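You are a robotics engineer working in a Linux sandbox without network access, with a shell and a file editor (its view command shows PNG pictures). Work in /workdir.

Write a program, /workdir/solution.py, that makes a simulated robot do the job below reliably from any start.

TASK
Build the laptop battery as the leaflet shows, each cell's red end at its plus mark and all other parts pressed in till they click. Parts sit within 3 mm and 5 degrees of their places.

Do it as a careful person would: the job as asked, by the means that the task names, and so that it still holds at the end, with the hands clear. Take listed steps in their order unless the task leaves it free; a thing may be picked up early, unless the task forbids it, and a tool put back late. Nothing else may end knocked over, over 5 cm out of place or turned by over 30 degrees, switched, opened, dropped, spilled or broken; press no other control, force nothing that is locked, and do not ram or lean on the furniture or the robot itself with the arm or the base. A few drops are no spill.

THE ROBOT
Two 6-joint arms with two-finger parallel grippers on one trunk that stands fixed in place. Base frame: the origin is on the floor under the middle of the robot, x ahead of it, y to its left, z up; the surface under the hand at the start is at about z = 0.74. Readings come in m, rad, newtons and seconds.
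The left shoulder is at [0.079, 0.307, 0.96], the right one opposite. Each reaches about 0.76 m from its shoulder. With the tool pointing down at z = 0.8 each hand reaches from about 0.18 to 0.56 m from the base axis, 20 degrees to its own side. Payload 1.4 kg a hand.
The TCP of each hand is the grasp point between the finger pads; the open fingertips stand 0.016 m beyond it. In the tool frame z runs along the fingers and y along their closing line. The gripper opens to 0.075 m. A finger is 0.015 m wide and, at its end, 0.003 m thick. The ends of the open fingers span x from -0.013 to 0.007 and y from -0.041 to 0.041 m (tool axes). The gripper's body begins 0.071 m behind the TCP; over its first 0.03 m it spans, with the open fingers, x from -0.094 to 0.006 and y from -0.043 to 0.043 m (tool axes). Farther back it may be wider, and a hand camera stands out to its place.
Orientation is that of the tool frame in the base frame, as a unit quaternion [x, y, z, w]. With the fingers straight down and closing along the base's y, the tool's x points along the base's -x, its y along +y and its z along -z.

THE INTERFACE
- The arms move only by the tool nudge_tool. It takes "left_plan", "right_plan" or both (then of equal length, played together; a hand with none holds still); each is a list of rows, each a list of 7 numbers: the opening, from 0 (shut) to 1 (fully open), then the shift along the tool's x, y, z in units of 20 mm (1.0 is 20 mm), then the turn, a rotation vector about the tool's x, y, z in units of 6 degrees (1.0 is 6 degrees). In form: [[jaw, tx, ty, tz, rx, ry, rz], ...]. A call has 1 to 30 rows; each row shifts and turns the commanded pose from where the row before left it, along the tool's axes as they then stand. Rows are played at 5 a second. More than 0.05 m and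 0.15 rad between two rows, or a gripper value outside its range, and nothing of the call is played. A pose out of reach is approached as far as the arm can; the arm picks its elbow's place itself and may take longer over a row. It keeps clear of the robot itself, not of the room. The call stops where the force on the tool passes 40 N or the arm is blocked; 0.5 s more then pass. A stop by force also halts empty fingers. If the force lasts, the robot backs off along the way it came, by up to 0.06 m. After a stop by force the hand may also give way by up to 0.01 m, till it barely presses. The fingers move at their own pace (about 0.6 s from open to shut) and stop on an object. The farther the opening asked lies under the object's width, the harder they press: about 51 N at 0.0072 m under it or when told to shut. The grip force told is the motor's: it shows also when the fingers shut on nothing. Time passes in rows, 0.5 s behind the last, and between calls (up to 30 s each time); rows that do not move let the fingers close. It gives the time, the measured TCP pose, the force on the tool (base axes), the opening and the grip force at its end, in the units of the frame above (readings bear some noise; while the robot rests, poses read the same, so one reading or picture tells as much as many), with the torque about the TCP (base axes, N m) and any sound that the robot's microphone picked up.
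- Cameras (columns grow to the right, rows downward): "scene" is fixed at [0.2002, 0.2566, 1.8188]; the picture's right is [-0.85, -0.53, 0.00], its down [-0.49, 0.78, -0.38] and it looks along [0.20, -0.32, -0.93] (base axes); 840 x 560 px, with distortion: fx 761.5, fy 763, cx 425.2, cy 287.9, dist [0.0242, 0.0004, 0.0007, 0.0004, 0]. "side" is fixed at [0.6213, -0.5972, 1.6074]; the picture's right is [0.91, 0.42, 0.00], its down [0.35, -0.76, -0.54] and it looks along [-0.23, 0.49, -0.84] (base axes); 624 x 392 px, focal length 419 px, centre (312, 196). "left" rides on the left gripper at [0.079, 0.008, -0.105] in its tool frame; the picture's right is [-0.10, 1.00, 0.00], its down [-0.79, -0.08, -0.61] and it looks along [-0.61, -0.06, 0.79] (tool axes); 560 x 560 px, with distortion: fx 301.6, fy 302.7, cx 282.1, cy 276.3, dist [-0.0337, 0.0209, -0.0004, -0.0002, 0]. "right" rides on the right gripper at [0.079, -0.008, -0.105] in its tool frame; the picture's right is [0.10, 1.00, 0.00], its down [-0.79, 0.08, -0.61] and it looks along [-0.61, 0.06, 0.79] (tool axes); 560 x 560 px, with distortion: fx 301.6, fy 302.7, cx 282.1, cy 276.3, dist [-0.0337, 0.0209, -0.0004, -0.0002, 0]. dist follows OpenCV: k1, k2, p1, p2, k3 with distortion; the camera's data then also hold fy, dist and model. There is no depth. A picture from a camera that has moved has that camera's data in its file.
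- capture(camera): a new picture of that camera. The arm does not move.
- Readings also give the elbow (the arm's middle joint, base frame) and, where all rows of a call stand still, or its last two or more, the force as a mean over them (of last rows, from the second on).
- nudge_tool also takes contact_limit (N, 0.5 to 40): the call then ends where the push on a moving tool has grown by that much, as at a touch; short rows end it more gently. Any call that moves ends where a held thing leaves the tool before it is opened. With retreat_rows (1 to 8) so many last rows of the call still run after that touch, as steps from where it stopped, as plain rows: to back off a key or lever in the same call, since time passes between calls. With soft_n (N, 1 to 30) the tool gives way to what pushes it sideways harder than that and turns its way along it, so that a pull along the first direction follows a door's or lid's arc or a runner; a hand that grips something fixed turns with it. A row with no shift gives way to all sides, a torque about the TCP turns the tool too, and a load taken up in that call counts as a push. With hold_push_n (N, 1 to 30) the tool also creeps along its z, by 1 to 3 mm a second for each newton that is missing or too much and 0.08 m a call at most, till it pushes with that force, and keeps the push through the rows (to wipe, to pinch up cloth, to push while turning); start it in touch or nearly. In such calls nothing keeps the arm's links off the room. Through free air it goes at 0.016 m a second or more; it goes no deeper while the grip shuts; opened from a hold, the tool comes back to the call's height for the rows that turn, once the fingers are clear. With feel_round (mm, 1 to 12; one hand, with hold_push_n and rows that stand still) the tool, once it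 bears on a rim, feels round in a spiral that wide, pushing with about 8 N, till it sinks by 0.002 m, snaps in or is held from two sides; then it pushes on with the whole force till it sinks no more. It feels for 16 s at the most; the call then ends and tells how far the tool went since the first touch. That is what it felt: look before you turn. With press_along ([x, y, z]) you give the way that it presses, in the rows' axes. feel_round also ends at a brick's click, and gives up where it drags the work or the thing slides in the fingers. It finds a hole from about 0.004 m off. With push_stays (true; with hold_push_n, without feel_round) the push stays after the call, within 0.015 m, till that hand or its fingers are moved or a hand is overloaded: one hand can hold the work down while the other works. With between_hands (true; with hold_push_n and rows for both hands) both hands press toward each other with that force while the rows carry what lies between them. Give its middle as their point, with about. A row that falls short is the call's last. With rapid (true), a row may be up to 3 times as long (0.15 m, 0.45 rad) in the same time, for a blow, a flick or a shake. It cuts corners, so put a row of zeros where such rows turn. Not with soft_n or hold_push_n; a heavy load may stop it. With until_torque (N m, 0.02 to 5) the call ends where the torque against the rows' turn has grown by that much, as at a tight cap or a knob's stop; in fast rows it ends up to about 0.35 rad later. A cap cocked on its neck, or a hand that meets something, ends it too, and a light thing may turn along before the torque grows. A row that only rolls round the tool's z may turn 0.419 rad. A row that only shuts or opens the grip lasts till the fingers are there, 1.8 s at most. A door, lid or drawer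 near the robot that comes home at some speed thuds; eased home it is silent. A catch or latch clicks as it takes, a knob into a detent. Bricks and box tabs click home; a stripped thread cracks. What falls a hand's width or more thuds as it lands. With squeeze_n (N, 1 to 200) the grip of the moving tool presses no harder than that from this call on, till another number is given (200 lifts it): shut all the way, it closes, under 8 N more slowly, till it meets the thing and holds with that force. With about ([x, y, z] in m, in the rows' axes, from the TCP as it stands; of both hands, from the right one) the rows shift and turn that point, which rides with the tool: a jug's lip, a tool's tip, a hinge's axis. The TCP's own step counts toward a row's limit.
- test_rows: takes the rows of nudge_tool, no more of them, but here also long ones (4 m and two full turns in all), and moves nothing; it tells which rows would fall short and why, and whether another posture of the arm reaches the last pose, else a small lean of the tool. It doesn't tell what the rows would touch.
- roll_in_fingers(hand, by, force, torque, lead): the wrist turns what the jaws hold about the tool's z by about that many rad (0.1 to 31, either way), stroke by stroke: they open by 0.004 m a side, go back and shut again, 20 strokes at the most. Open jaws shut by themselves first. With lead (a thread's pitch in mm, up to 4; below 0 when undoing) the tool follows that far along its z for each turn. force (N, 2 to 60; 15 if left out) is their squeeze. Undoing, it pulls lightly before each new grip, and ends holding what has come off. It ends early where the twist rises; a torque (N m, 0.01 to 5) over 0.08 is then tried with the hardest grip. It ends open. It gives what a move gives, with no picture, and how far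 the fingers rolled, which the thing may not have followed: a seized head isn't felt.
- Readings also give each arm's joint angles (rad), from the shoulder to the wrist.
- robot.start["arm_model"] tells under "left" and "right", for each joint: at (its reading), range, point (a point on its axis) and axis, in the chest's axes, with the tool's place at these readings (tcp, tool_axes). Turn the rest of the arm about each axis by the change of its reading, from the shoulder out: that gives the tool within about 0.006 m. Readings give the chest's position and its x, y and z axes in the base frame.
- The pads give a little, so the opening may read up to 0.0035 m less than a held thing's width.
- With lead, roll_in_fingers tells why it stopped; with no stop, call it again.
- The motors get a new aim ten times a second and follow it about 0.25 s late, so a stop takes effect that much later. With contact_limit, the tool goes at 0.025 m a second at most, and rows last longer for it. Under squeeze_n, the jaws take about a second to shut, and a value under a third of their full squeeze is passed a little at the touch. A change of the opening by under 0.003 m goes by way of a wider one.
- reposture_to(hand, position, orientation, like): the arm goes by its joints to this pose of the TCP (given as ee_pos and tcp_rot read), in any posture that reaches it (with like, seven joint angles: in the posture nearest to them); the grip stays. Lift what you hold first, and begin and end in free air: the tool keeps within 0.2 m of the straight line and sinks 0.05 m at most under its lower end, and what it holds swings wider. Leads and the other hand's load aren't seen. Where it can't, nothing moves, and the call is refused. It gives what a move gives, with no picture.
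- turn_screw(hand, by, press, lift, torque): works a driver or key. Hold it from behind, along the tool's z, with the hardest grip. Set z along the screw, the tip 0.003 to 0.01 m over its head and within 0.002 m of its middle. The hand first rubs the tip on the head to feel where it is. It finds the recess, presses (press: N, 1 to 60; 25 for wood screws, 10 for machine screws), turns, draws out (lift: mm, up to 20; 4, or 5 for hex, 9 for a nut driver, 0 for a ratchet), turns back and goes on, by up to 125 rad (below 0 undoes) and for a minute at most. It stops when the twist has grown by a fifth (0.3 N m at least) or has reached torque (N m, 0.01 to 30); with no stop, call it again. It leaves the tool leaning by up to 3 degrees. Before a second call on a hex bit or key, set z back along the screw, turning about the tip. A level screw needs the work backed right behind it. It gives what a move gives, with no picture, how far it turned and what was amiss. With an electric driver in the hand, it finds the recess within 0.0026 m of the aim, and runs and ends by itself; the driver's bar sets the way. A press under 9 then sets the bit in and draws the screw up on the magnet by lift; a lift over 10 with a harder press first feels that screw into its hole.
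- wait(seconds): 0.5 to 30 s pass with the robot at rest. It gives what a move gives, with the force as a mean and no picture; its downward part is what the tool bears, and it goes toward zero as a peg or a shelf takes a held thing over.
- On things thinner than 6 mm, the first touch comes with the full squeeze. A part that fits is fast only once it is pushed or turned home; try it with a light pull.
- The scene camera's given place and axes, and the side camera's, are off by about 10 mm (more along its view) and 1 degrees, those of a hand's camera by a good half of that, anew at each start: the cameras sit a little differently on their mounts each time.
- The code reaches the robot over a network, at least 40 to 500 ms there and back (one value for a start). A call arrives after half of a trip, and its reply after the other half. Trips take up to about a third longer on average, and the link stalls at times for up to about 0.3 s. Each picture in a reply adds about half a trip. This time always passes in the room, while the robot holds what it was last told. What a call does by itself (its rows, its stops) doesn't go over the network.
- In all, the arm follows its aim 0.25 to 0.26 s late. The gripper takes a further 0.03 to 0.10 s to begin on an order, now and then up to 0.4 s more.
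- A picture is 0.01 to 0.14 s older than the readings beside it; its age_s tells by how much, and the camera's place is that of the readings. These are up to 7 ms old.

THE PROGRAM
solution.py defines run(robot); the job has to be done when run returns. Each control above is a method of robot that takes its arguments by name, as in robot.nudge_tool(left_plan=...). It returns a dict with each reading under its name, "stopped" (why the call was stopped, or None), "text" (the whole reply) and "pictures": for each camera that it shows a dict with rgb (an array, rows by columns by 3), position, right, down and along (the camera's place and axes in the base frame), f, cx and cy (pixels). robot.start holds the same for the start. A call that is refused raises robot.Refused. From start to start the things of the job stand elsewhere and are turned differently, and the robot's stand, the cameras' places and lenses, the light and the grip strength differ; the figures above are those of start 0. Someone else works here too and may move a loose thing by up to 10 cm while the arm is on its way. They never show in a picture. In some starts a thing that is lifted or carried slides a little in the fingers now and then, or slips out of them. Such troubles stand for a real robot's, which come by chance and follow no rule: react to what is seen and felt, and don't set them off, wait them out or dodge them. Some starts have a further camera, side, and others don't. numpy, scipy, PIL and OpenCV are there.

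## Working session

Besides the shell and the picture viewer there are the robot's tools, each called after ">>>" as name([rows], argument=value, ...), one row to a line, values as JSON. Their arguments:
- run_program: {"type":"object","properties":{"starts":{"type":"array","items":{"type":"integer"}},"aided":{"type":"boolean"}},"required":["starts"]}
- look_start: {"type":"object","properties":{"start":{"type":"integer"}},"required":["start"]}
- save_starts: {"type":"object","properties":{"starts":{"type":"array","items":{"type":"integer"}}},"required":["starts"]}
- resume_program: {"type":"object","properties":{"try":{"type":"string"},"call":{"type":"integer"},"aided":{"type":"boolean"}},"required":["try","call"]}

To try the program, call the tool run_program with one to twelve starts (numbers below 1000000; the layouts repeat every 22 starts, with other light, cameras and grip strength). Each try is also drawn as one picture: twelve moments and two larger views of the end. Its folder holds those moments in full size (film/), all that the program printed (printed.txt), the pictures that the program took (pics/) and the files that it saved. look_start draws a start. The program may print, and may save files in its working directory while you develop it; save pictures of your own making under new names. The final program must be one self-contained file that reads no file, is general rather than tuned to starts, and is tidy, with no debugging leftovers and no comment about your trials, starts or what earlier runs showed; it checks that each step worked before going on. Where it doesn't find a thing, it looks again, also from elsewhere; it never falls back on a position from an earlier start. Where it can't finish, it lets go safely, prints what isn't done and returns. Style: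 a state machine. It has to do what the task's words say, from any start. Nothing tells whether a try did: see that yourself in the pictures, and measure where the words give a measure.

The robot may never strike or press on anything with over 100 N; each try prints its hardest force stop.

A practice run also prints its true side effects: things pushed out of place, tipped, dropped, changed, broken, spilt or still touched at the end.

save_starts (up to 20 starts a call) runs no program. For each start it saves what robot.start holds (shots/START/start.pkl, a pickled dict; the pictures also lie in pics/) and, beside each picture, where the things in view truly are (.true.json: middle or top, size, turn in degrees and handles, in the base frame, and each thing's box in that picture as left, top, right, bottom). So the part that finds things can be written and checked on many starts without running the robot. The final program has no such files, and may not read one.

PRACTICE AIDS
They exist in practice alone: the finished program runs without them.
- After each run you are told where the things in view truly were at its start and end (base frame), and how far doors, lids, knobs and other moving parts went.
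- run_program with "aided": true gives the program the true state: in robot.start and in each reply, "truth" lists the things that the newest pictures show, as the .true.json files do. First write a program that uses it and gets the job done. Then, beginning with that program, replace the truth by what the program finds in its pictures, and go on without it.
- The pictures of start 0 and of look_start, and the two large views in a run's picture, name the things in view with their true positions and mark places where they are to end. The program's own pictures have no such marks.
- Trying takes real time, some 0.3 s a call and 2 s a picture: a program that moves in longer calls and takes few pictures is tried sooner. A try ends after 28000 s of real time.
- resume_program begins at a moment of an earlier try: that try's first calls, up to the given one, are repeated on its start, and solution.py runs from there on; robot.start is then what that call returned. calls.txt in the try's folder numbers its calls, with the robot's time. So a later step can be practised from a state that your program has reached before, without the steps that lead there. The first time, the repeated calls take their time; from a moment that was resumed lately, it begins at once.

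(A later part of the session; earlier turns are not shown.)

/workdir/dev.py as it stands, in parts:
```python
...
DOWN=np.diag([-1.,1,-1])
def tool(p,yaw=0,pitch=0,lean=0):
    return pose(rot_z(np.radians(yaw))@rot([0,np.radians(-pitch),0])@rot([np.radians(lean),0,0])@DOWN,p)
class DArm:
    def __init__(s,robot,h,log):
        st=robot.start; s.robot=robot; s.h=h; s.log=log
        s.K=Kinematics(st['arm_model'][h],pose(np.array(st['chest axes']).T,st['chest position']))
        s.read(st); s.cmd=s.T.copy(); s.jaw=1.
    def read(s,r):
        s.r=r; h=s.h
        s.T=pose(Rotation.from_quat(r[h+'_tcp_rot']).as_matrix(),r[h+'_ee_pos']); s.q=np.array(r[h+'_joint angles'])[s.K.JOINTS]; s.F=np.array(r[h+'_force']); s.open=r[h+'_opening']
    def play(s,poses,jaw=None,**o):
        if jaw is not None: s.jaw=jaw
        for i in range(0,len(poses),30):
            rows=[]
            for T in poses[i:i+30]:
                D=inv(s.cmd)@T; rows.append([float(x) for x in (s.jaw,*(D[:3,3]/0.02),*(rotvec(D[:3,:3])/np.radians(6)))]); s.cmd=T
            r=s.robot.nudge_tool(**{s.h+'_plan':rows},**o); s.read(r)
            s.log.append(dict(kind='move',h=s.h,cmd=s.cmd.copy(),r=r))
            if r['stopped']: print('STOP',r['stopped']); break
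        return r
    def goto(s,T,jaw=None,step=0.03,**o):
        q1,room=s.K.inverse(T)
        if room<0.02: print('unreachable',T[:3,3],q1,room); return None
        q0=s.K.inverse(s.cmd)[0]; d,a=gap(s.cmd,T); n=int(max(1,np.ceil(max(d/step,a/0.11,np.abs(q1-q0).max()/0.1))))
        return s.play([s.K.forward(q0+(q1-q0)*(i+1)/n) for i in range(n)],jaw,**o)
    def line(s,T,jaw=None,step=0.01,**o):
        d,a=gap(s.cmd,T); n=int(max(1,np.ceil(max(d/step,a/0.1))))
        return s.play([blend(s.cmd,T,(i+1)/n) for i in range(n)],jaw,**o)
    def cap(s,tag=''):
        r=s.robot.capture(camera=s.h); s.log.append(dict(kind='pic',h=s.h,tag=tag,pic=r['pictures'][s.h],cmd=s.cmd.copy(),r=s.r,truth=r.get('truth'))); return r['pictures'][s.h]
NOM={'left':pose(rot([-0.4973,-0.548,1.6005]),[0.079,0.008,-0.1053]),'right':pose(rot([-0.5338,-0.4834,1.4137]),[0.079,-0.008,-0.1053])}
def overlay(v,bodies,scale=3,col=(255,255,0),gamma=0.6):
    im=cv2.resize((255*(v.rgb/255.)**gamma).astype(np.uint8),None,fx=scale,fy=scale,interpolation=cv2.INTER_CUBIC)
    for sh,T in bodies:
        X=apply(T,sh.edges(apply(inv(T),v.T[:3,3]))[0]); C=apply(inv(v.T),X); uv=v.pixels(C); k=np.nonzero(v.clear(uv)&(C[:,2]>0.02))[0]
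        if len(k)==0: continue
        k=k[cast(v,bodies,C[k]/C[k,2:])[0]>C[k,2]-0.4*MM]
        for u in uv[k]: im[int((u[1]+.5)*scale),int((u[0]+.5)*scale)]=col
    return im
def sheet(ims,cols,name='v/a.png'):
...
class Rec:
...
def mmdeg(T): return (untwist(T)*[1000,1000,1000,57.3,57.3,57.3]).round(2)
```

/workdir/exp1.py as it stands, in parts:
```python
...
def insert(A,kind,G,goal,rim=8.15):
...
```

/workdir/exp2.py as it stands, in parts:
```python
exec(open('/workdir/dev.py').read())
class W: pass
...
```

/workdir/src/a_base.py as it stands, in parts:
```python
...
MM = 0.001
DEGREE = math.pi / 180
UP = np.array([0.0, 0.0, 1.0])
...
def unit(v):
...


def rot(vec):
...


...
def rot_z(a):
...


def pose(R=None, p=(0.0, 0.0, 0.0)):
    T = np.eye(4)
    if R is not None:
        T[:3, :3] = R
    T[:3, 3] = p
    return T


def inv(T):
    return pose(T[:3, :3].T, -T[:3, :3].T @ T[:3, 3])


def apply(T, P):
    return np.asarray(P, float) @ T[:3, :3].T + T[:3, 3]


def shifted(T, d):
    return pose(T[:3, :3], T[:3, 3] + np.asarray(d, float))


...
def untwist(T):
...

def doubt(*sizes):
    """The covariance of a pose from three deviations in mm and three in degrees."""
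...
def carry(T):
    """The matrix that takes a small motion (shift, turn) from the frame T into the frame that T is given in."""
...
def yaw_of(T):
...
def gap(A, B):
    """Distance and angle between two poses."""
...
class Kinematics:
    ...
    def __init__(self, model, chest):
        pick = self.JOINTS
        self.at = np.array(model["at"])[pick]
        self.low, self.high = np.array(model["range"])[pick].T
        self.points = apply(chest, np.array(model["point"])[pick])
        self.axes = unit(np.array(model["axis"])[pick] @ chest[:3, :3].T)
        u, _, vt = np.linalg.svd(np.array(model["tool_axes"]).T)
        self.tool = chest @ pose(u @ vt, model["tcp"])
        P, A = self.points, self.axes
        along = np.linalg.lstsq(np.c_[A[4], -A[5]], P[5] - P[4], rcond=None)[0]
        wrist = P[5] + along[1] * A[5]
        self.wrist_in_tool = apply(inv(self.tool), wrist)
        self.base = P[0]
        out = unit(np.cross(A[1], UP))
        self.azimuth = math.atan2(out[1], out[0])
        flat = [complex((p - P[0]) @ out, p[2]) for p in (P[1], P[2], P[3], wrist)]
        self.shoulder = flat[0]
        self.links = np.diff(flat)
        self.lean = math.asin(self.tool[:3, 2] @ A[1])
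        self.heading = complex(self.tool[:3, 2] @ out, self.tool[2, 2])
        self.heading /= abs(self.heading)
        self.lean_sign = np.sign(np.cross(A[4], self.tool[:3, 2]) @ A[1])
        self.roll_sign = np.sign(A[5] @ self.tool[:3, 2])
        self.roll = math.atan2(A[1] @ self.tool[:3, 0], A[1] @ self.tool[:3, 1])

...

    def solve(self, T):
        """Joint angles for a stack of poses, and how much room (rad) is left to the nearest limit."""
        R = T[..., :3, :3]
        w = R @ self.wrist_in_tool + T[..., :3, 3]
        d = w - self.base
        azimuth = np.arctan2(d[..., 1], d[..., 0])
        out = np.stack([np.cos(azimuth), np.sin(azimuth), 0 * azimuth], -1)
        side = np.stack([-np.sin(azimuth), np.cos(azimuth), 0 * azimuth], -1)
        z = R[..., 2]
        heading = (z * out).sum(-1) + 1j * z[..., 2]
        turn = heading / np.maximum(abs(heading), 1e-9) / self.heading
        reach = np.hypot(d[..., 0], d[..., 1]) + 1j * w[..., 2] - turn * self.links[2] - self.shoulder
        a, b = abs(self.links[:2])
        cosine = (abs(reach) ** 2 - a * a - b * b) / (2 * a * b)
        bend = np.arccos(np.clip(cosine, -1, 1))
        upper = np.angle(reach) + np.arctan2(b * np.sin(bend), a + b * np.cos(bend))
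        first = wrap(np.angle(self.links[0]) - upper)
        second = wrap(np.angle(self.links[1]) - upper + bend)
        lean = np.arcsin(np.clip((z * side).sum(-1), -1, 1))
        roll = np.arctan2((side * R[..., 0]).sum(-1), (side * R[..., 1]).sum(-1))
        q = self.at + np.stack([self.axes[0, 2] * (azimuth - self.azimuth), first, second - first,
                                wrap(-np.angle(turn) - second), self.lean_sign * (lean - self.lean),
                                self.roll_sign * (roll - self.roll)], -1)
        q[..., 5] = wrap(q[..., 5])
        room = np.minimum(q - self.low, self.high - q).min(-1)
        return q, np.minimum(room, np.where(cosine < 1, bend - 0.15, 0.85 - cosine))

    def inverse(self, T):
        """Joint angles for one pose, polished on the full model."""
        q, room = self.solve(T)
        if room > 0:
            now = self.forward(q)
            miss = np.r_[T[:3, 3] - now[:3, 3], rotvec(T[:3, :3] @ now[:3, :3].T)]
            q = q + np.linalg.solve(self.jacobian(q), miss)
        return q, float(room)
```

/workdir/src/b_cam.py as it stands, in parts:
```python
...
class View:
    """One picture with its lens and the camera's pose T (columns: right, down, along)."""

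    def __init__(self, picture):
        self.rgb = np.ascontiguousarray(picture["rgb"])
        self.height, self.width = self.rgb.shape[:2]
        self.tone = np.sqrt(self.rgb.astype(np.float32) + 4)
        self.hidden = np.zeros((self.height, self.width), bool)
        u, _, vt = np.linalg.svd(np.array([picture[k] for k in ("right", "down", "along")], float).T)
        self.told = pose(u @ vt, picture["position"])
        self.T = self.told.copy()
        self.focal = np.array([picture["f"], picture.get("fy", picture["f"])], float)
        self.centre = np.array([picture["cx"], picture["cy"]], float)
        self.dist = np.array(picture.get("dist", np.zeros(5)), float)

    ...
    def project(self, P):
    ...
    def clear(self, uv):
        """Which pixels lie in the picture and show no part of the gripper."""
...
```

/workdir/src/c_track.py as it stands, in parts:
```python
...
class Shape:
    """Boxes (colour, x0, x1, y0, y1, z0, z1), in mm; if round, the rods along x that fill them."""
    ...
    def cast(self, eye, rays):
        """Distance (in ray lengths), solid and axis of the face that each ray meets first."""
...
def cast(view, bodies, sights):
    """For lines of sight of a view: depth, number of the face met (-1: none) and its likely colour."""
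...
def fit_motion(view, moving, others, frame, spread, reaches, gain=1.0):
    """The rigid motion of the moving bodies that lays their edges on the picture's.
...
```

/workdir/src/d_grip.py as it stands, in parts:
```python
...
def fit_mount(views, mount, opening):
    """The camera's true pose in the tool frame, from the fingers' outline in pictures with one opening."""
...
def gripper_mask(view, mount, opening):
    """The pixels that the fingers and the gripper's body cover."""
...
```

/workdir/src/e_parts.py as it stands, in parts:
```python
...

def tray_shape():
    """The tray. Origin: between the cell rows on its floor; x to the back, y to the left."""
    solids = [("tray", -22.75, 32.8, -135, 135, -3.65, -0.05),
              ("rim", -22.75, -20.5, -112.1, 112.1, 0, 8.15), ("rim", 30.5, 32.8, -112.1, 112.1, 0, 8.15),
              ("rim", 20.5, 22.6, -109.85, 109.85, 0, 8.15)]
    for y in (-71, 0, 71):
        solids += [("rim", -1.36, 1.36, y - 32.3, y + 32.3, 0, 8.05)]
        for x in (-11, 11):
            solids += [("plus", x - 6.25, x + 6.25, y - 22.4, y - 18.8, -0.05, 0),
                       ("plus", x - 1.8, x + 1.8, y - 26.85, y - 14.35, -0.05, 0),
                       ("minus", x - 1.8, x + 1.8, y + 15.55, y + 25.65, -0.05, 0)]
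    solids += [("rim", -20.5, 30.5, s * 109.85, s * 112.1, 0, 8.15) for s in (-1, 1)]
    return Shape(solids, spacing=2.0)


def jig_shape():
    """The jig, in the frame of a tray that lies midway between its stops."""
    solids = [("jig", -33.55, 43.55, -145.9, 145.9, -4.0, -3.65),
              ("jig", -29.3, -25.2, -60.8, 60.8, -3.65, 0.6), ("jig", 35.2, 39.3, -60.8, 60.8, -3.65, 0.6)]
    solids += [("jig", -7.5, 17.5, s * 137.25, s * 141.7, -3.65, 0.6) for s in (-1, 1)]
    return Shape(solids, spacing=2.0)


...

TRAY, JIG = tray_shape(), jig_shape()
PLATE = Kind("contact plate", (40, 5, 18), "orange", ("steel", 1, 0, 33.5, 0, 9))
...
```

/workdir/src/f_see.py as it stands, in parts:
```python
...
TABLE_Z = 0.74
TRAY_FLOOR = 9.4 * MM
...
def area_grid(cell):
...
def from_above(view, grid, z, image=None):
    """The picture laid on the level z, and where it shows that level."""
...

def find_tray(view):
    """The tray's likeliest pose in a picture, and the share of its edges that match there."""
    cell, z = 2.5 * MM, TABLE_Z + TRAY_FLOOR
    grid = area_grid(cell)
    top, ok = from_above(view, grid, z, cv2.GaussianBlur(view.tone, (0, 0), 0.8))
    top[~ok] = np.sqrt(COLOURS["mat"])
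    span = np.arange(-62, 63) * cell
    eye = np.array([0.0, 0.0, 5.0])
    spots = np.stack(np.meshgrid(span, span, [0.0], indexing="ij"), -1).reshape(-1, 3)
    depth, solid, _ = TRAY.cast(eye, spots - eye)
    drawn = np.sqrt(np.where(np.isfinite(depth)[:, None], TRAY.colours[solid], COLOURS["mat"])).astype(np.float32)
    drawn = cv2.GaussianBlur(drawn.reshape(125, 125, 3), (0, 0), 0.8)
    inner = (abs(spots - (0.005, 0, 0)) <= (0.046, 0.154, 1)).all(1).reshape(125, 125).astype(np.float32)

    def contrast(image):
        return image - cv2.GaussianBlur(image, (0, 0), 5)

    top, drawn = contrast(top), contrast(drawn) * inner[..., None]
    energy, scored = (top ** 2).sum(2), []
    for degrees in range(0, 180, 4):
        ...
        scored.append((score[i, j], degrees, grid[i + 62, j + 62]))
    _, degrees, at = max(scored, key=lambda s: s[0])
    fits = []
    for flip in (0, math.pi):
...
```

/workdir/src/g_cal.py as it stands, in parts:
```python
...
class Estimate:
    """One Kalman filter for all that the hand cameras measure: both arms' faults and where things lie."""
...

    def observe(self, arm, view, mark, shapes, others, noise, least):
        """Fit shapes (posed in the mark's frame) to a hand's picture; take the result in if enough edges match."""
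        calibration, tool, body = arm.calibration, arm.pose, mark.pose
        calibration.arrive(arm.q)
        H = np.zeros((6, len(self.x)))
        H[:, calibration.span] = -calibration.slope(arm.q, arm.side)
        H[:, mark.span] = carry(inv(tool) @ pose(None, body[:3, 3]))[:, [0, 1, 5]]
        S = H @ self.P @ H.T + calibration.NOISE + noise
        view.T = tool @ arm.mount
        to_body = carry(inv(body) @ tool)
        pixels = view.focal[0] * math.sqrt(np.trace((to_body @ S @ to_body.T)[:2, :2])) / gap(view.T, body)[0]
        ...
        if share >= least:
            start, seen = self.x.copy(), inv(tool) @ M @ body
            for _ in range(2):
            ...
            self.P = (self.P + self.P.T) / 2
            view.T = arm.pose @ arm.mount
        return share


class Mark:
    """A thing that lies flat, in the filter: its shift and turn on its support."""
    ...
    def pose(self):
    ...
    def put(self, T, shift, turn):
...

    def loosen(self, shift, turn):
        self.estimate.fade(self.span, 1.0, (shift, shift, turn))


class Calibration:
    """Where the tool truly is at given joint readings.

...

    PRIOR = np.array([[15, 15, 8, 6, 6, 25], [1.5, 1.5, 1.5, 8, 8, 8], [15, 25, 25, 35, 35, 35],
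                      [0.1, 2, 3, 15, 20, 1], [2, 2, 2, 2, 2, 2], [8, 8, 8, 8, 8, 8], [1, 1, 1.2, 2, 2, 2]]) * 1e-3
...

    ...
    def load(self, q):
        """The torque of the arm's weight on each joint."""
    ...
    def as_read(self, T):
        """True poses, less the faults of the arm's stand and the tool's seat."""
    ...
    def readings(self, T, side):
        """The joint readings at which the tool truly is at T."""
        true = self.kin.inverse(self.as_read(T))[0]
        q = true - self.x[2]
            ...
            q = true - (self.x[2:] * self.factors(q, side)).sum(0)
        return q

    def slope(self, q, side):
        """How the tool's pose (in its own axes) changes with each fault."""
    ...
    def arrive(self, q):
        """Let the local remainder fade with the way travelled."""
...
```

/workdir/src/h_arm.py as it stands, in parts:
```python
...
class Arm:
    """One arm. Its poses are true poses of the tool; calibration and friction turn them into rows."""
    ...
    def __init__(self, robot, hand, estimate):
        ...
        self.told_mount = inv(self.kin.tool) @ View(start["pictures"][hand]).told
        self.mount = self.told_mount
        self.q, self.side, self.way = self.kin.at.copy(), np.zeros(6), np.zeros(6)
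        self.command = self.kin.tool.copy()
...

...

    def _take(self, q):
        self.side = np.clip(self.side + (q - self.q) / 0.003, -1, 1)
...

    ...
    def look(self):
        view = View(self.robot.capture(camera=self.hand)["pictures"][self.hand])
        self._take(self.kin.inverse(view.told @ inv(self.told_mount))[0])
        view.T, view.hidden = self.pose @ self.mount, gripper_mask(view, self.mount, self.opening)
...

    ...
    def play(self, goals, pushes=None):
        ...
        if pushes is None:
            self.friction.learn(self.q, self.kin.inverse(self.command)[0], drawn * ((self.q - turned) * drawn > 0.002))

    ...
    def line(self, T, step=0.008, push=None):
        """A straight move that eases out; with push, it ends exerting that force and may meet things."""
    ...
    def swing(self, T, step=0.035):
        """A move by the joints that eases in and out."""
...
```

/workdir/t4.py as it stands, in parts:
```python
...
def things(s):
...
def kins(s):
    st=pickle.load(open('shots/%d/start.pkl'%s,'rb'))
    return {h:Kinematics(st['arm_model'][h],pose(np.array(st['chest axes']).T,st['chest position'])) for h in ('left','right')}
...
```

```bash
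cd /workdir
export OMP_NUM_THREADS=1; cat > t6.py <<'EOF'
exec(open('dev.py').read())
import sys
def ortho(v,cell=1.25*MM):
    g=area_grid(cell); im,ok=from_above(v,g,TABLE_Z+0.005,v.rgb); im[~ok]=0; return im[::-1,::-1]
ims=[]
for s in eval(sys.argv[1]):
    st=pickle.load(open('shots/%d/start.pkl'%s,'rb')); im=np.ascontiguousarray(ortho(View(st['pictures']['scene']))); cv2.putText(im,str(s),(5,25),0,0.8,(255,255,0),2); ims.append(im)
sheet(ims,2)
EOF
python3 t6.py "[5,7,11,13,9,16]"
```

```text
(no output)
```

View /workdir/v/a.png

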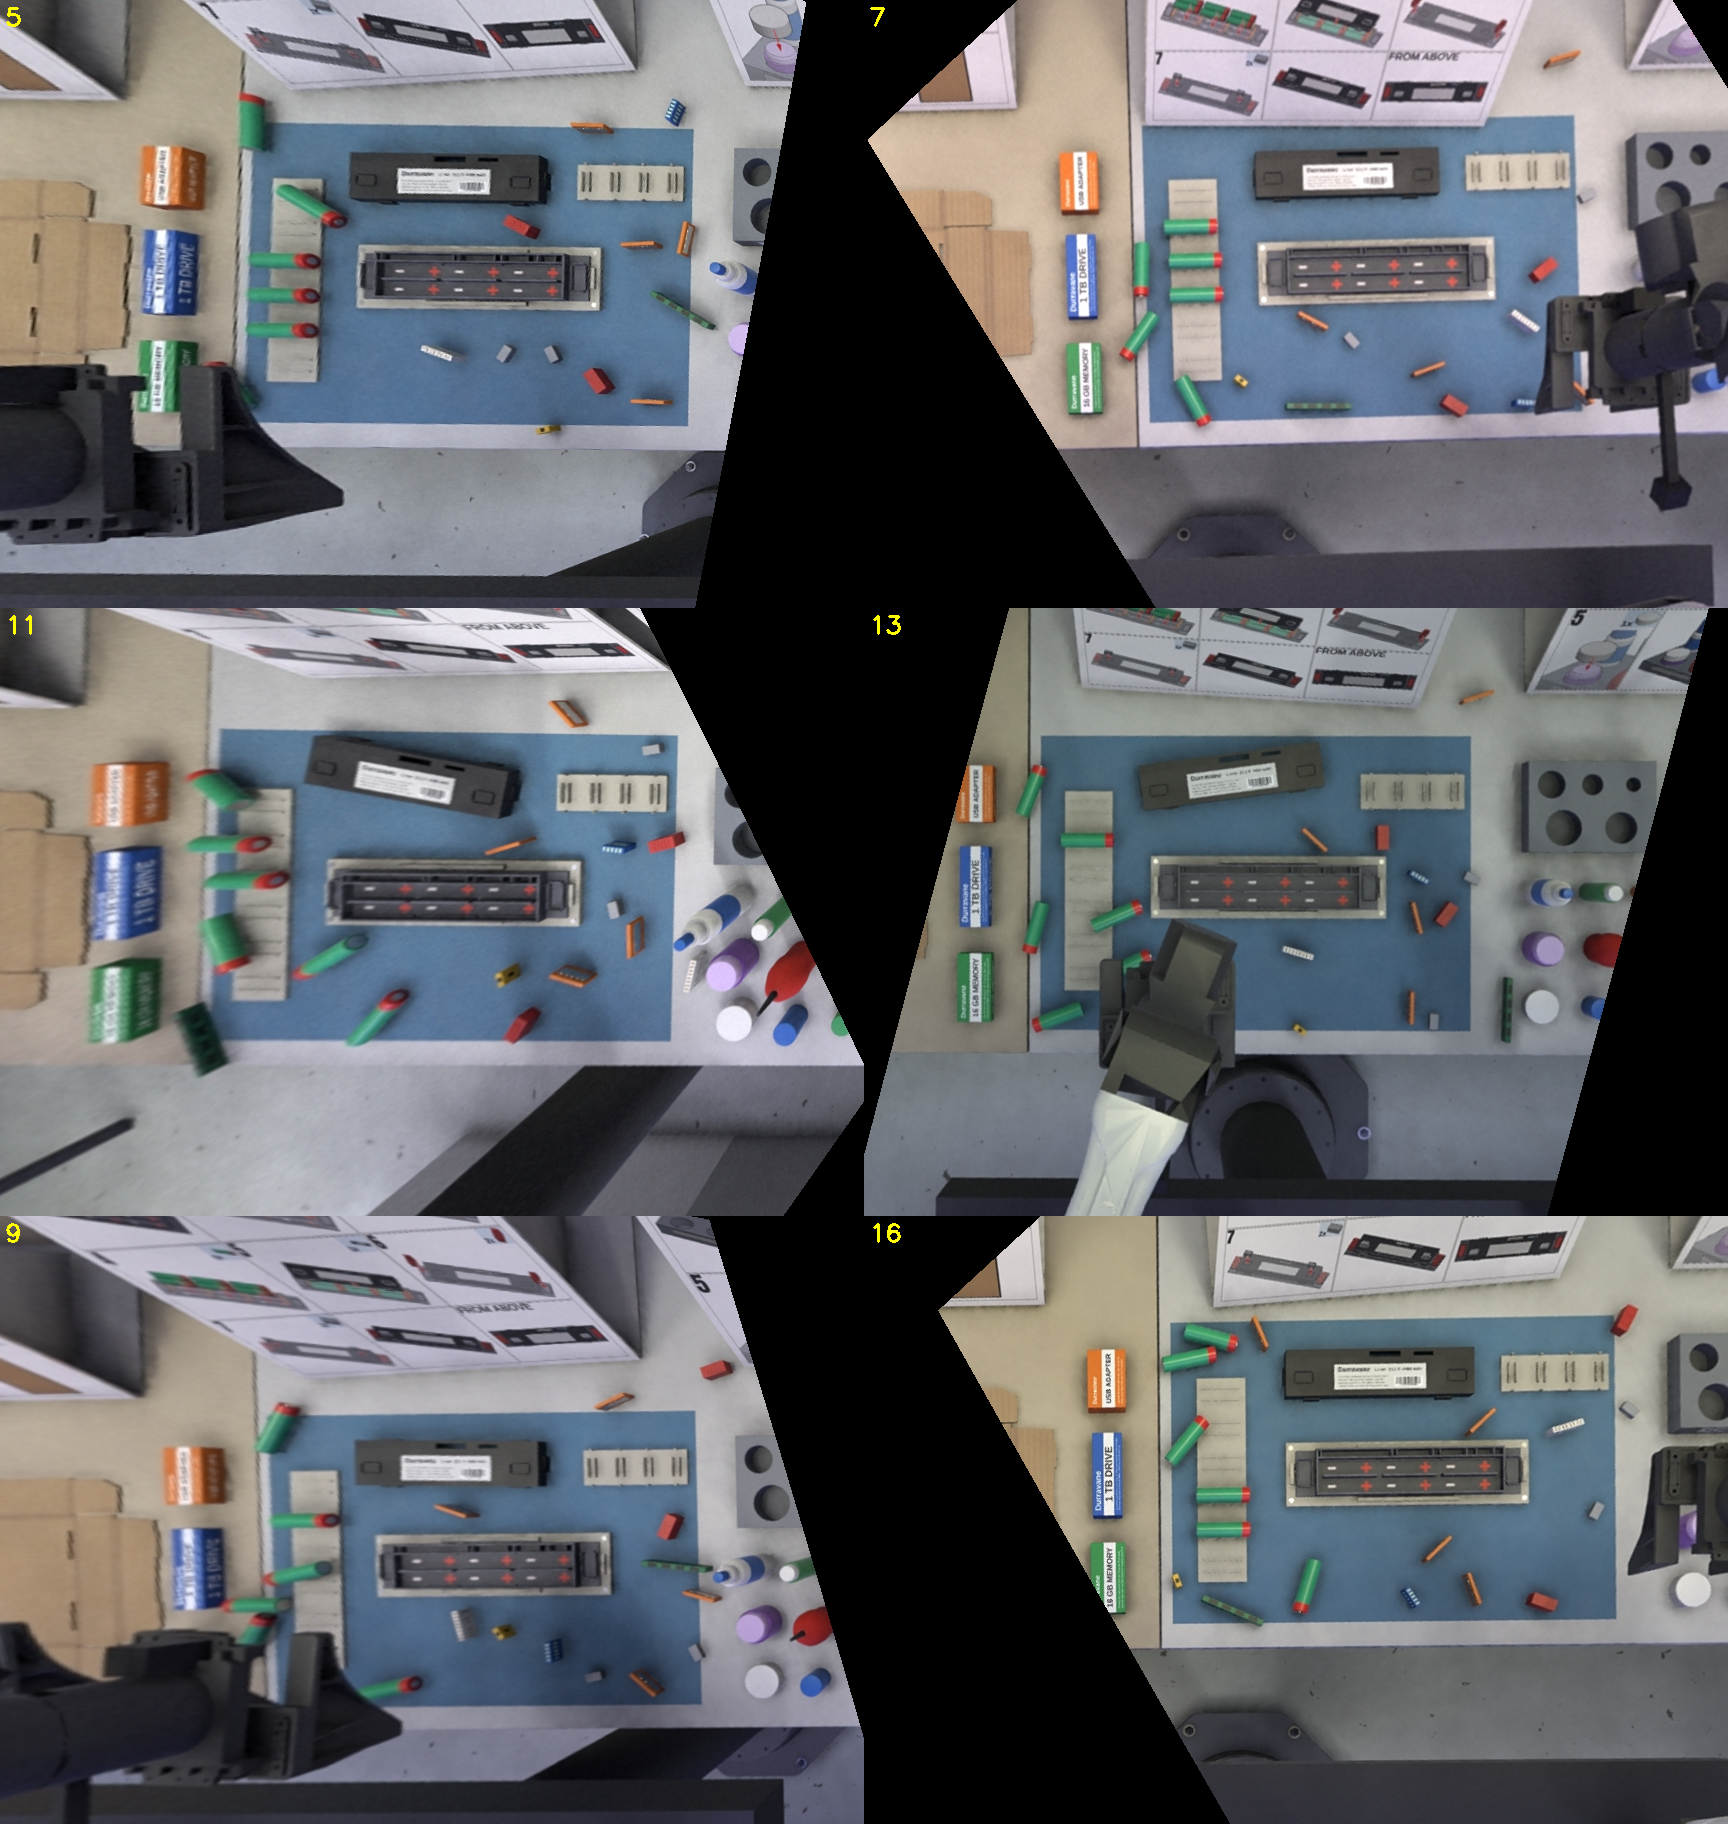

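```bash
cd /workdir && export OMP_NUM_THREADS=1 && python3 - <<'EOF'
exec(open('t4.py').read().split("if __name__")[0])
K=kins(0)['right']; print(K.low,K.high,K.at,K.links,K.shoulder,K.wrist_in_tool, np.angle(K.links[0])-np.angle(K.links[1]))
for s in range(22):
    st=pickle.load(open('shots/%d/start.pkl'%s,'rb')); print(s,st['left_ee_pos'],st['right_ee_pos'],st['chest position'],list(st['pictures']), sorted(set(t['foot_top_z'][0] for t in things(s))), [(t['name'][-5:],t['tilt']) for t in things(s) if t['tilt']>1 and 'cell' not in t['name']], [round(t['foot_top_z'][1]-t['foot_top_z'][0],3) for t in things(s) if 'cell' in t['name'] and t['foot_top_z'][1]-t['foot_top_z'][0]>0.0205])
EOF
```

```text
[-2.5831 -1.5359  0.0349 -1.5359  0.0349 -2.0595] [3.0194 2.0595 3.0543 1.5359 3.1067 2.0595] [0.1524 0.0593 1.8452 1.2294 1.5628 0.1524] [0.0156+0.2635j 0.2512-0.0235j 0.0006-0.074j ] (0.020041124060983663+0.96j) [-0.044  -0.     -0.1663] 1.6050448286259333
0 [0.299, 0.403, 0.9569] [0.3008, -0.2551, 0.9593] [-0.0001, -0.0001, 0.96] ['scene', 'right', 'left', 'side'] [0.739, 0.74, 0.744] [] []
1 [0.2505, 0.1114, 1.0194] [0.3014, -0.1443, 0.9881] [-0.0, -0.0001, 0.9602] ['scene', 'right', 'left', 'side'] [0.736, 0.738, 0.74, 0.743, 0.744] [] [0.028, 0.026]
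2 [0.3425, 0.2018, 0.9595] [0.3092, -0.1224, 0.9603] [-0.0001, 0.0, 0.9599] ['scene', 'right', 'left', 'side'] [0.737, 0.738, 0.74, 0.744] [] [0.03, 0.025, 0.031]
3 [0.3379, 0.2052, 0.988] [0.2581, -0.0865, 1.0151] [-0.0, -0.0, 0.9599] ['scene', 'right', 'left', 'side'] [0.74, 0.744] [] [0.023]
4 [0.3051, 0.1337, 0.9595] [0.303, -0.1371, 0.994] [0.0, 0.0, 0.9599] ['scene', 'right', 'left', 'side'] [0.74, 0.742, 0.744] [] [0.022, 0.026]
5 [0.2811, 0.4366, 1.0] [0.2887, -0.1664, 1.0167] [0.0001, -0.0, 0.9602] ['scene', 'right', 'left', 'side'] [0.738, 0.74, 0.744] [] [0.03]
6 [0.3105, 0.1197, 0.9602] [0.305, -0.1314, 0.9921] [0.0001, -0.0002, 0.9599] ['scene', 'right', 'left', 'side'] [0.74, 0.744] [] []
7 [0.2854, 0.4304, 0.9566] [0.3083, -0.2413, 0.9597] [-0.0001, 0.0, 0.9602] ['scene', 'right', 'left', 'side'] [0.738, 0.74, 0.744] [] [0.026, 0.023, 0.026]
8 [0.273, 0.4489, 0.9588] [0.3143, -0.1274, 0.964] [-0.0001, 0.0001, 0.9601] ['scene', 'right', 'left', 'side'] [0.74, 0.744] [] [0.025]
9 [0.3155, 0.096, 0.9596] [0.3008, -0.1456, 0.982] [0.0001, -0.0, 0.9599] ['scene', 'right', 'left', 'side'] [0.736, 0.738, 0.74, 0.744] [] [0.026, 0.022, 0.026]
10 [0.3181, 0.1001, 0.9606] [0.3463, -0.1871, 0.9593] [-0.0002, 0.0, 0.9598] ['scene', 'right', 'left', 'side'] [0.739, 0.74, 0.744] [] [0.024, 0.026]
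11 [0.2909, 0.422, 0.9907] [0.3254, -0.2224, 0.9595] [0.0001, 0.0, 0.9599] ['scene', 'right', 'left', 'side'] [0.74, 0.742, 0.744] [] [0.025, 0.022, 0.025]
12 [0.2917, 0.1623, 1.026] [0.2888, -0.4222, 0.9573] [-0.0, -0.0001, 0.9599] ['scene', 'right', 'left', 'side'] [0.736, 0.74, 0.744] [] [0.026]
13 [0.355, 0.1711, 0.9596] [0.2754, -0.4465, 1.0114] [-0.0002, -0.0002, 0.9601] ['scene', 'right', 'left', 'side'] [0.737, 0.738, 0.74, 0.744] [] [0.029, 0.025, 0.022]
14 [0.3315, 0.296, 0.9591] [0.2717, -0.0185, 0.9604] [-0.0, 0.0, 0.9599] ['scene', 'right', 'left', 'side'] [0.737, 0.74, 0.742, 0.744] [] [0.024, 0.03, 0.024]
15 [0.3416, 0.1992, 0.9592] [0.2701, -0.0446, 0.9598] [0.0, -0.0, 0.9599] ['scene', 'right', 'left', 'side'] [0.74, 0.744] [] [0.028, 0.027]
16 [0.2903, 0.4215, 0.9806] [0.3549, -0.2842, 0.9594] [-0.0, 0.0001, 0.96] ['scene', 'right', 'left', 'side'] [0.738, 0.739, 0.74, 0.744] [] [0.028, 0.022]
17 [0.3047, 0.1374, 0.9865] [0.3145, -0.1082, 0.96] [0.0, -0.0001, 0.96] ['scene', 'right', 'left', 'side'] [0.737, 0.74, 0.742, 0.744] [] [0.022, 0.024]
18 [0.3283, 0.2191, 0.9586] [0.2963, -0.4071, 0.9834] [0.0002, -0.0001, 0.96] ['scene', 'right', 'left', 'side'] [0.738, 0.74, 0.743, 0.744] [] [0.022]
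19 [0.2999, 0.2588, 0.9799] [0.2708, -0.0249, 0.959] [0.0001, -0.0002, 0.96] ['scene', 'right', 'left', 'side'] [0.738, 0.74, 0.743, 0.744] [] [0.026, 0.022]
20 [0.3119, 0.2438, 0.9885] [0.272, -0.0107, 0.9603] [-0.0002, 0.0001, 0.9599] ['scene', 'right', 'left', 'side'] [0.74, 0.744] [] []
21 [0.2661, 0.4628, 1.0155] [0.3094, -0.1231, 0.9597] [0.0, 0.0001, 0.9599] ['scene', 'right', 'left', 'side'] [0.739, 0.74, 0.741, 0.744] [] [0.027]
```

```bash
cd /workdir && export OMP_NUM_THREADS=1 && python3 - <<'EOF'
import re
def sub(f,a,b,n=1):
    s=open(f).read(); assert a in s,(f,a); open(f,'w').write(s.replace(a,b,n))
sub('src/a_base.py','''def pose(R=None, p=(0.0, 0.0, 0.0)):
    T = np.eye(4)
    if R is not None:
        T[:3, :3] = R
    T[:3, 3] = p
    return T
''','''def pose(R=None, p=(0.0, 0.0, 0.0)):
    """A pose, or a stack of poses, from rotations and places."""
    R = np.eye(3) if R is None else R
    T = np.zeros(np.broadcast_shapes(R.shape[:-2], np.shape(p)[:-1]) + (4, 4))
    T[..., :3, :3], T[..., :3, 3], T[..., 3, 3] = R, p, 1
    return T


def pointing(yaw, pitch=0.0, lean=0.0):
    """The tool's orientation, from degrees: pitch swings its tip along the way of yaw, lean along its closing line."""
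    angles = np.stack(np.broadcast_arrays(yaw, np.negative(pitch), lean), -1)
    return Rotation.from_euler("ZYX", angles, degrees=True).as_matrix() * [-1, 1, -1]


def choices(*values):
    """All combinations of some values, as one array for each."""
    return [grid.ravel() for grid in np.meshgrid(*values, indexing="ij")]
''')
sub('src/a_base.py',"return pose(T[:3, :3], T[:3, 3] + np.asarray(d, float))","return pose(T[..., :3, :3], T[..., :3, 3] + np.asarray(d, float))")
sub('src/a_base.py','''        self.links = np.diff(flat)
''','''        self.links = np.diff(flat)
        self.low[2] = self.at[2] - np.angle(self.links[0] / self.links[1]) + 0.12
''')
sub('src/a_base.py','''    def solve(self, T):
        """Joint angles for a stack of poses, and how much room (rad) is left to the nearest limit."""''','''    def room(self, q):
        """How far (rad) joint angles are from the nearest limit."""
        return np.minimum(q - self.low, self.high - q).min(-1)

    def solve(self, T):
        """Joint angles for a stack of poses; the elbow is straight for those that are too far."""''')
sub('src/a_base.py','''        room = np.minimum(q - self.low, self.high - q).min(-1)
        return q, np.minimum(room, np.where(cosine < 1, bend - 0.15, 0.85 - cosine))
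''','''        return q
''')
sub('src/a_base.py','''        q, room = self.solve(T)
        if room > 0:''','''        q = self.solve(T)
        if self.room(q) > 0:''')
sub('src/a_base.py',"        return q, float(room)\n","        return q\n")
sub('src/g_cal.py',"true = self.kin.inverse(self.as_read(T))[0]","true = self.kin.inverse(self.as_read(T))")
sub('src/h_arm.py',"inv(self.told_mount))[0])","inv(self.told_mount)))")
sub('src/h_arm.py',"self.kin.inverse(self.command)[0]","self.kin.inverse(self.command)")
sub('src/g_cal.py',"[[15, 15, 8, 6, 6, 25],","[[4, 4, 8, 5, 5, 6],")
sub('src/h_arm.py','''    def _take(self, q):''','''    def room(self, T):
        """How far (rad) the joints are from their limits at each of a stack of poses."""
        q = self.kin.solve(self.calibration.as_read(T))
        return np.minimum(self.kin.room(q - self.calibration.x[2]), q[..., 2] - self.kin.low[2] + 0.05)

    def within_reach(self, T):
        """T, drawn toward the arm's base as far as it must be; None if that does not help."""
        inward = unit((self.kin.base - T[:3, 3]) * [1, 1, 0])
        poses = shifted(T, np.arange(0, 0.12, 0.005)[:, None] * inward)
        fine = self.room(poses) > 0.05
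        return poses[fine.argmax()] if fine.any() else None

    def _take(self, q):''')
sub('src/h_arm.py','''        view = View(self.robot.capture(camera=self.hand)["pictures"][self.hand])''','''        view = View(self.robot.capture(camera=self.hand)["pictures"][self.hand], self.balance)''')
sub('src/h_arm.py','''        self.mount = self.told_mount
''','''        self.mount, self.balance = self.told_mount, np.ones(3)
''')
sub('src/b_cam.py','''    def __init__(self, picture):
        self.rgb = np.ascontiguousarray(picture["rgb"])
        self.height, self.width = self.rgb.shape[:2]
        self.tone = np.sqrt(self.rgb.astype(np.float32) + 4)''','''    def __init__(self, picture, balance=1.0):
        self.rgb = (picture["rgb"] * balance).astype(np.float32)
        self.height, self.width = self.rgb.shape[:2]
        self.tone = np.sqrt(self.rgb + 4)''')
sub('src/e_parts.py','''def tray_shape():''','''def tray_solids():''')
sub('src/e_parts.py','''    solids += [("rim", -20.5, 30.5, s * 109.85, s * 112.1, 0, 8.15) for s in (-1, 1)]
    return Shape(solids, spacing=2.0)''','''    return solids + [("rim", -20.5, 30.5, s * 109.85, s * 112.1, 0, 8.15) for s in (-1, 1)]''')
sub('src/e_parts.py','''def jig_shape():''','''def jig_solids():''')
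sub('src/e_parts.py','''    solids += [("jig", -7.5, 17.5, s * 137.25, s * 141.7, -3.65, 0.6) for s in (-1, 1)]
    return Shape(solids, spacing=2.0)''','''    return solids + [("jig", -7.5, 17.5, s * 137.25, s * 141.7, -3.65, 0.6) for s in (-1, 1)]''')
sub('src/e_parts.py',"TRAY, JIG = tray_shape(), jig_shape()","TRAY, JIG = Shape(tray_solids(), spacing=2.0), Shape(jig_solids(), spacing=2.0)\nTRAY_IN_JIG = Shape(tray_solids() + jig_solids(), spacing=2.0)")
s=open('src/f_see.py').read()
s=s.replace("depth, solid, _ = TRAY.cast(","depth, solid, _ = TRAY_IN_JIG.cast(").replace("TRAY.colours[solid]","TRAY_IN_JIG.colours[solid]")
s=s[:s.index("    _, degrees, at = max(scored")]+'''    peaks, fits = [], []
    for _, degrees, at in sorted(scored, key=lambda s: -s[0]):
        if len(peaks) < 3 and all(np.linalg.norm(at - other) > 0.03 for other in peaks):
            peaks.append(at)
            for flip in (0, math.pi):
                R = rot_z(math.radians(degrees) + flip)
                T = pose(R, np.r_[at, z] + (R[:, 0] * -0.01 if flip else 0))
                for reaches in ([8, 6], [6, 3, 2]):
                    T = fit_motion(view, [(TRAY_IN_JIG, T)], [], T, doubt(8, 8, 8, tilt, tilt, 3), reaches)[0] @ T
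                fits.append((fit_motion(view, [(TRAY_IN_JIG, T)], [], T, doubt(1, 1, 1, 0.2, 0.2, 0.2), [2])[1], T))
    share, T = max(fits, key=lambda f: f[0])
    return T, share
'''
s=s.replace('''def find_tray(view):
    """The tray's likeliest pose in a picture, and the share of its edges that match there."""''','''def find_tray(view, tilt):
    """The tray's likeliest pose in a picture whose camera may be tilted by some degrees; the share of edges that match."""''')
open('src/f_see.py','w').write(s)
sub('src/g_cal.py','''    def observe(self, arm, view, mark, shapes, others, noise, least):
        """Fit shapes (posed in the mark's frame) to a hand's picture; take the result in if enough edges match."""
        calibration, tool, body = arm.calibration, arm.pose, mark.pose
        calibration.arrive(arm.q)
        H = np.zeros((6, len(self.x)))
        H[:, calibration.span] = -calibration.slope(arm.q, arm.side)
        H[:, mark.span] = carry(inv(tool) @ pose(None, body[:3, 3]))[:, [0, 1, 5]]
        S = H @ self.P @ H.T + calibration.NOISE + noise
        view.T = tool @ arm.mount
''','''    def expect(self, arm, mark, noise):
        """How the mark's pose in the tool's frame changes with the values, and its covariance."""
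        arm.calibration.arrive(arm.q)
        H = np.zeros((6, len(self.x)))
        H[:, arm.calibration.span] = -arm.calibration.slope(arm.q, arm.side)
        H[:, mark.span] = carry(inv(arm.pose) @ pose(None, mark.pose[:3, 3]))[:, [0, 1, 5]]
        return H, H @ self.P @ H.T + Calibration.NOISE + noise

    def take(self, arm, mark, seen, information, noise=0):
        """Take in that the mark is seen at this pose in the tool's frame."""
        start = self.x.copy()
        for _ in range(3):
            H, S = self.expect(arm, mark, noise)
            miss = untwist(seen @ inv(mark.pose) @ arm.pose) + H @ (self.x - start)
            self.x = start + self.P @ H.T @ np.linalg.solve(S, miss)
        self.P = self.P - self.P @ H.T @ information @ np.linalg.solve(np.eye(6) + S @ information, H @ self.P)
        self.P = (self.P + self.P.T) / 2

    def observe(self, arm, view, mark, shapes, others, noise, least):
        """Fit shapes (posed in the mark's frame) to a hand's picture; take the result in if enough edges match."""
        tool, body, S = arm.pose, mark.pose, self.expect(arm, mark, noise)[1]
        view.T = tool @ arm.mount
''')
s=open('src/g_cal.py').read()
a=s.index("            start, seen = self.x.copy(), inv(tool)"); b=s.index("            view.T = arm.pose @ arm.mount")
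open('src/g_cal.py','w').write(s[:a]+"            self.take(arm, mark, inv(tool) @ M @ body, information, noise)\n"+s[b:])
EOF
cat > src/m_job.py <<'EOF'


# ---------------------------------------------------------------- the job

class GiveUp(Exception):
    """The job cannot be finished."""


HERE = np.eye(4)
SIDES = {"left": 1, "right": -1}
DRILL = (((-0.04, 0.06, 0.15), 0, 0), ((-0.01, 0.08, 0.08), -90, 0), ((0.0, 0.0, 0.06), -40, 10),
         ((0.0, 0.05, 0.06), 0, 20), ((0.0, 0.10, 0.07), 45, 0), ((0.0, 0.03, 0.06), -90, 20))


class Job:
    """The state machine. Each state is a method that returns the next state, or None at the end."""

    def __init__(self, robot):
        self.robot, self.estimate = robot, Estimate()
        self.arms = [Arm(robot, hand, self.estimate) for hand in ("left", "right")]
        self.arm = self.arms[0]
        self.jig, self.tray, self.mark = (Mark(self.estimate) for _ in range(3))
        self.fitted, self.views = [], []

    def run(self, state):
        while state:
            state = state()

    # ------------------------------------------------------------ moving about

    def use(self, arm):
        """Work with this arm from now on, the other one parked."""
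        if arm is not self.arm:
            self.park()
            self.arm = arm

    def park(self):
        side = SIDES[self.arm.hand]
        self.travel(pose(pointing(side * 35), (0.24, side * 0.43, TABLE_Z + 0.23)))

    def travel(self, T):
        if self.arm.pose[2, 3] < TABLE_Z + 0.14 and gap(self.arm.pose, T)[0] > 0.2:
            self.arm.swing(self.arm.within_reach(shifted(self.arm.pose, UP * 0.08)))
        self.arm.swing(T)

    def vantage(self, point, height, turn=0.0, ahead=1.0):
        """A pose from which the camera sees a point of the table from that height, as steeply as it can."""
        arm = self.arm
        roll, pitch = choices(np.arange(-90, 91, 15.0), np.arange(-20, 41, 5.0))
        R = pointing(np.angle(complex(*(point - arm.kin.base)[:2]), deg=True) + roll, pitch)
        sight = R @ arm.mount[:3, :3] @ [0.0, -0.35, 1.0]
        poses = pose(R, point + sight * height / sight[:, 2:] - R @ arm.mount[:3, 3])
        cost = abs(pitch + 10) + 0.2 * abs(roll - turn) + 1e3 * (arm.room(poses) < 0.1) + 1e3 * (poses[:, 0, 3] > ahead)
        return poses[cost.argmin()] if cost.min() < 1e3 else None

    # ------------------------------------------------------------ looking

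    def built(self):
        return [(TRAY, HERE)] + self.fitted

    def look(self, others=()):
        """A picture by the working hand, which also brings the tray's place and the calibration up to date."""
        view = self.arm.look()
        self.estimate.observe(self.arm, view, self.tray, self.built(), [(JIG, self.jig.pose), *others], 0, 0.45)
        on_jig = [(shape, self.tray.pose @ T) for shape, T in self.built()]
        self.estimate.observe(self.arm, view, self.jig, [(JIG, HERE)], [*on_jig, *others], 0, 0.45)
        return view

    def lock_on(self, guess, first):
        """Find the tray with the working hand's camera, from several places if need be."""
        arm = self.arm
        views = [View(self.robot.start["pictures"][arm.hand])]
        for turn, x, y, height in ((0, 0, 0, 0.3), (-25, 0, 0.05, 0.36), (25, 0.1, 0, 0.4), (0, -0.1, 0.1, 0.4), (0, 0, -0.1, 0.4)):
            T = self.vantage(guess + (x, SIDES[arm.hand] * y, 0), height, turn)
            if T is None:
                continue
            self.travel(T)
            view = arm.look()
            views.append(view)
            arm.mount, share = fit_mount(views, arm.told_mount, arm.opening)
            view.T, view.hidden = arm.pose @ arm.mount, gripper_mask(view, arm.mount, arm.opening)
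            if share < 0.5 or len(views) < 3:
                continue
            T, share = find_tray(view, 3.0)
            say("tray", arm.hand, share, T[:3, 3], yaw_of(T))
            if share > 0.55:
                if first:
                    self.jig.put(pose(rot_z(yaw_of(T)), (*T[:2, 3], TABLE_Z + TRAY_FLOOR)), 0.04, 5 * DEGREE)
                self.estimate.take(arm, self.jig, inv(arm.pose) @ T, np.linalg.inv(doubt(2, 2, 2, 0.7, 0.7, 0.7)))
                if first:
                    self.tray.put_like(self.jig, 0.5 * MM, 0.2 * DEGREE)
                return
        raise GiveUp("the tray is not in sight")

    # ------------------------------------------------------------ states

    def survey(self):
        """Find the tray, calibrate each arm on it and look over the table."""
        T, share = find_tray(View(self.robot.start["pictures"]["scene"]), 0.7)
        say("scene", share, T[:3, 3])
        guess = np.r_[T[:2, 3] if share > 0.55 else (0.42, 0.0), TABLE_Z]
        for first, arm in zip((True, False), self.arms[::-1]):
            self.use(arm)
            self.lock_on(guess, first)
            side, guess = SIDES[arm.hand], np.r_[self.jig.pose[:2, 3], TABLE_Z]
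            balances = []
            for (x, y, z), yaw, pitch in DRILL:
                T = arm.within_reach(pose(pointing(side * yaw, pitch), guess + (x, side * y, z)))
                if T is not None:
                    arm.swing(T)
                    balances.append(colour_balance(self.look(), self.jig.pose))
            arm.balance = np.nanmedian(balances, 0)
            say("balance", arm.balance, np.nanstd(balances, 0))
            arm.swing(arm.within_reach(shifted(arm.pose, UP * 0.1)))
            rows = (-0.15, 0.0, 0.13, 0.25)
            for x, y in [(x, 0.1) for x in rows] + [(x, 0.3) for x in rows[::-1]]:
                T = self.vantage(guess + (x, side * y, 0), 0.28, ahead=guess[0] + 0.14)
                if T is not None:
                    self.travel(T)
                    self.views.append(self.look())
        return None


def say(*words):
    print(*words)


def run(robot):
    job = Job(robot)
    job.run(job.survey)
EOF
python3 - <<'EOF'
def sub(f,a,b,n=1):
    s=open(f).read(); assert a in s,(f,a); open(f,'w').write(s.replace(a,b,n))
sub('/workdir/src/g_cal.py','''    def loosen(self''','''    def put_like(self, other, shift, turn):
        """Put it where another mark is, sharing that one's doubt."""
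        x, P = self.estimate.x, self.estimate.P
        self.start, x[self.span] = other.start, x[other.span]
        P[self.span] = P[other.span]
        P[:, self.span] = P[:, other.span]
        self.loosen(shift, turn)

    def loosen(self''')
open('/workdir/src/f_see.py','a').write('''

def colour_balance(view, jig):
    """The factors that bring the mat round the jig to its usual colour."""
    x, y = choices(np.arange(-0.065, 0.08, 0.005), np.arange(-0.17, 0.171, 0.005))
    ring = np.c_[x, y, 0 * x - TRAY_FLOOR][abs(x - 0.005) > 0.05]
    uv = view.project(apply(jig, ring))
    u, v = np.round(uv[view.clear(uv)]).astype(int).T
    return COLOURS["mat"] / np.median(view.rgb[v, u], 0) if len(u) > 30 else np.full(3, np.nan)
''')
EOF
cat > build.py <<'EOF'
import glob
open('/workdir/prog.py','w').write(''.join(open(f).read() for f in sorted(glob.glob('/workdir/src/*.py'))))
EOF
python3 - <<'EOF'
s=open('/workdir/dev.py').read()
s=s.replace(s[:s.index('\n')],"import sys; sys.path.insert(0,'/workdir'); exec(open('/workdir/build.py').read())\nimport prog; from prog import *")
a=s.index('class DArm'); b=s.index('NOM=')
s=s[:a]+s[b:]
s=s.replace("(255*(v.rgb/255.)**gamma)","(255*np.clip(v.rgb/255.,0,1)**gamma)")
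s=s.replace("return pose(rot_z(np.radians(yaw))@rot([0,np.radians(-pitch),0])@rot([np.radians(lean),0,0])@DOWN,p)","return pose(pointing(yaw,pitch,lean),p)")
open('/workdir/dev.py','w').write(s)
EOF
cat > solution.py <<'EOF'
exec(open('/workdir/dev.py').read())
def run(robot):
    robot=Rec(robot); job=Job(robot); ob=Estimate.observe
    def observe(s,arm,view,mark,*a):
        T=arm.pose; m=mark.pose; r=ob(s,arm,view,mark,*a); print('%.2f'%r,end=' ')
        if mark is job.jig: print(arm.hand[0],arm.pose[:3,3].round(2),mmdeg(inv(arm.pose)@T).round(1),job.tray.pose[:2,3].round(4))
        return r
    Estimate.observe=observe
    job.run(job.survey)
    for v in job.views: v.tone=None; v.rgb=v.rgb.astype(np.float16)
    pickle.dump(dict(views=job.views,jig=job.jig.pose,tray=job.tray.pose,mounts=[a.mount for a in job.arms],cal=[a.calibration.x for a in job.arms]),open('survey.pkl','wb'))
EOF
python3 -c "
exec(open('/workdir/dev.py').read())
print(pointing(30,20,5)-rot_z(np.radians(30))@rot([0,np.radians(-20),0])@rot([np.radians(5),0,0])@DOWN)
for s in range(22):
    t=time.time(); st=pickle.load(open('shots/%d/start.pkl'%s,'rb')); T,sh=find_tray(View(st['pictures']['scene']),0.7); print(s,round(sh,2),T[:3,3].round(3),round(yaw_of(T),2),round(time.time()-t,1),end=' | ')
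"
```

```text
[[ 0.  0. -0.]
 [ 0. -0.  0.]
 [ 0. -0.  0.]]
0 0.9 [ 0.43  -0.103  0.75 ] 0.01 1.3 | 1 0.61 [ 0.361 -0.04   0.773] 0.01 1.5 | 2 0.25 [0.349 0.342 0.751] -1.58 1.4 | 3 0.83 [0.411 0.067 0.768] -0.0 1.3 | 4 0.9 [ 0.45  -0.047  0.752] -0.02 1.5 | 5 0.88 [ 0.504 -0.057  0.766] -0.01 1.4 | 6 0.91 [0.404 0.058 0.751] -0.01 1.4 | 7 0.91 [ 0.51  -0.077  0.765] 0.03 1.2 | 8 0.75 [0.399 0.016 0.754] 0.0 1.2 | 9 0.72 [ 0.419 -0.068  0.759] 0.01 1.4 | 10 0.4 [0.362 0.056 0.748] 0.02 1.4 | 11 0.32 [0.445 0.361 0.749] 1.71 1.4 | 12 0.93 [0.413 0.034 0.769] -0.01 1.3 | 13 0.7 [0.505 0.055 0.759] -0.0 1.5 | 14 0.75 [0.399 0.055 0.76 ] 0.0 1.6 | 15 0.9 [0.37  0.051 0.764] 0.02 2.0 | 16 0.93 [ 0.523 -0.107  0.783] 0.01 2.0 | 17 0.72 [ 0.417 -0.005  0.774] -0.01 2.0 | 18 0.67 [0.451 0.041 0.761] -0.0 1.9 | 19 0.9 [0.465 0.088 0.752] 0.0 1.3 | 20 0.2 [0.435 0.348 0.796] -1.59 1.5 | 21 0.85 [0.401 0.033 0.746] 0.01 1.7 | 
```

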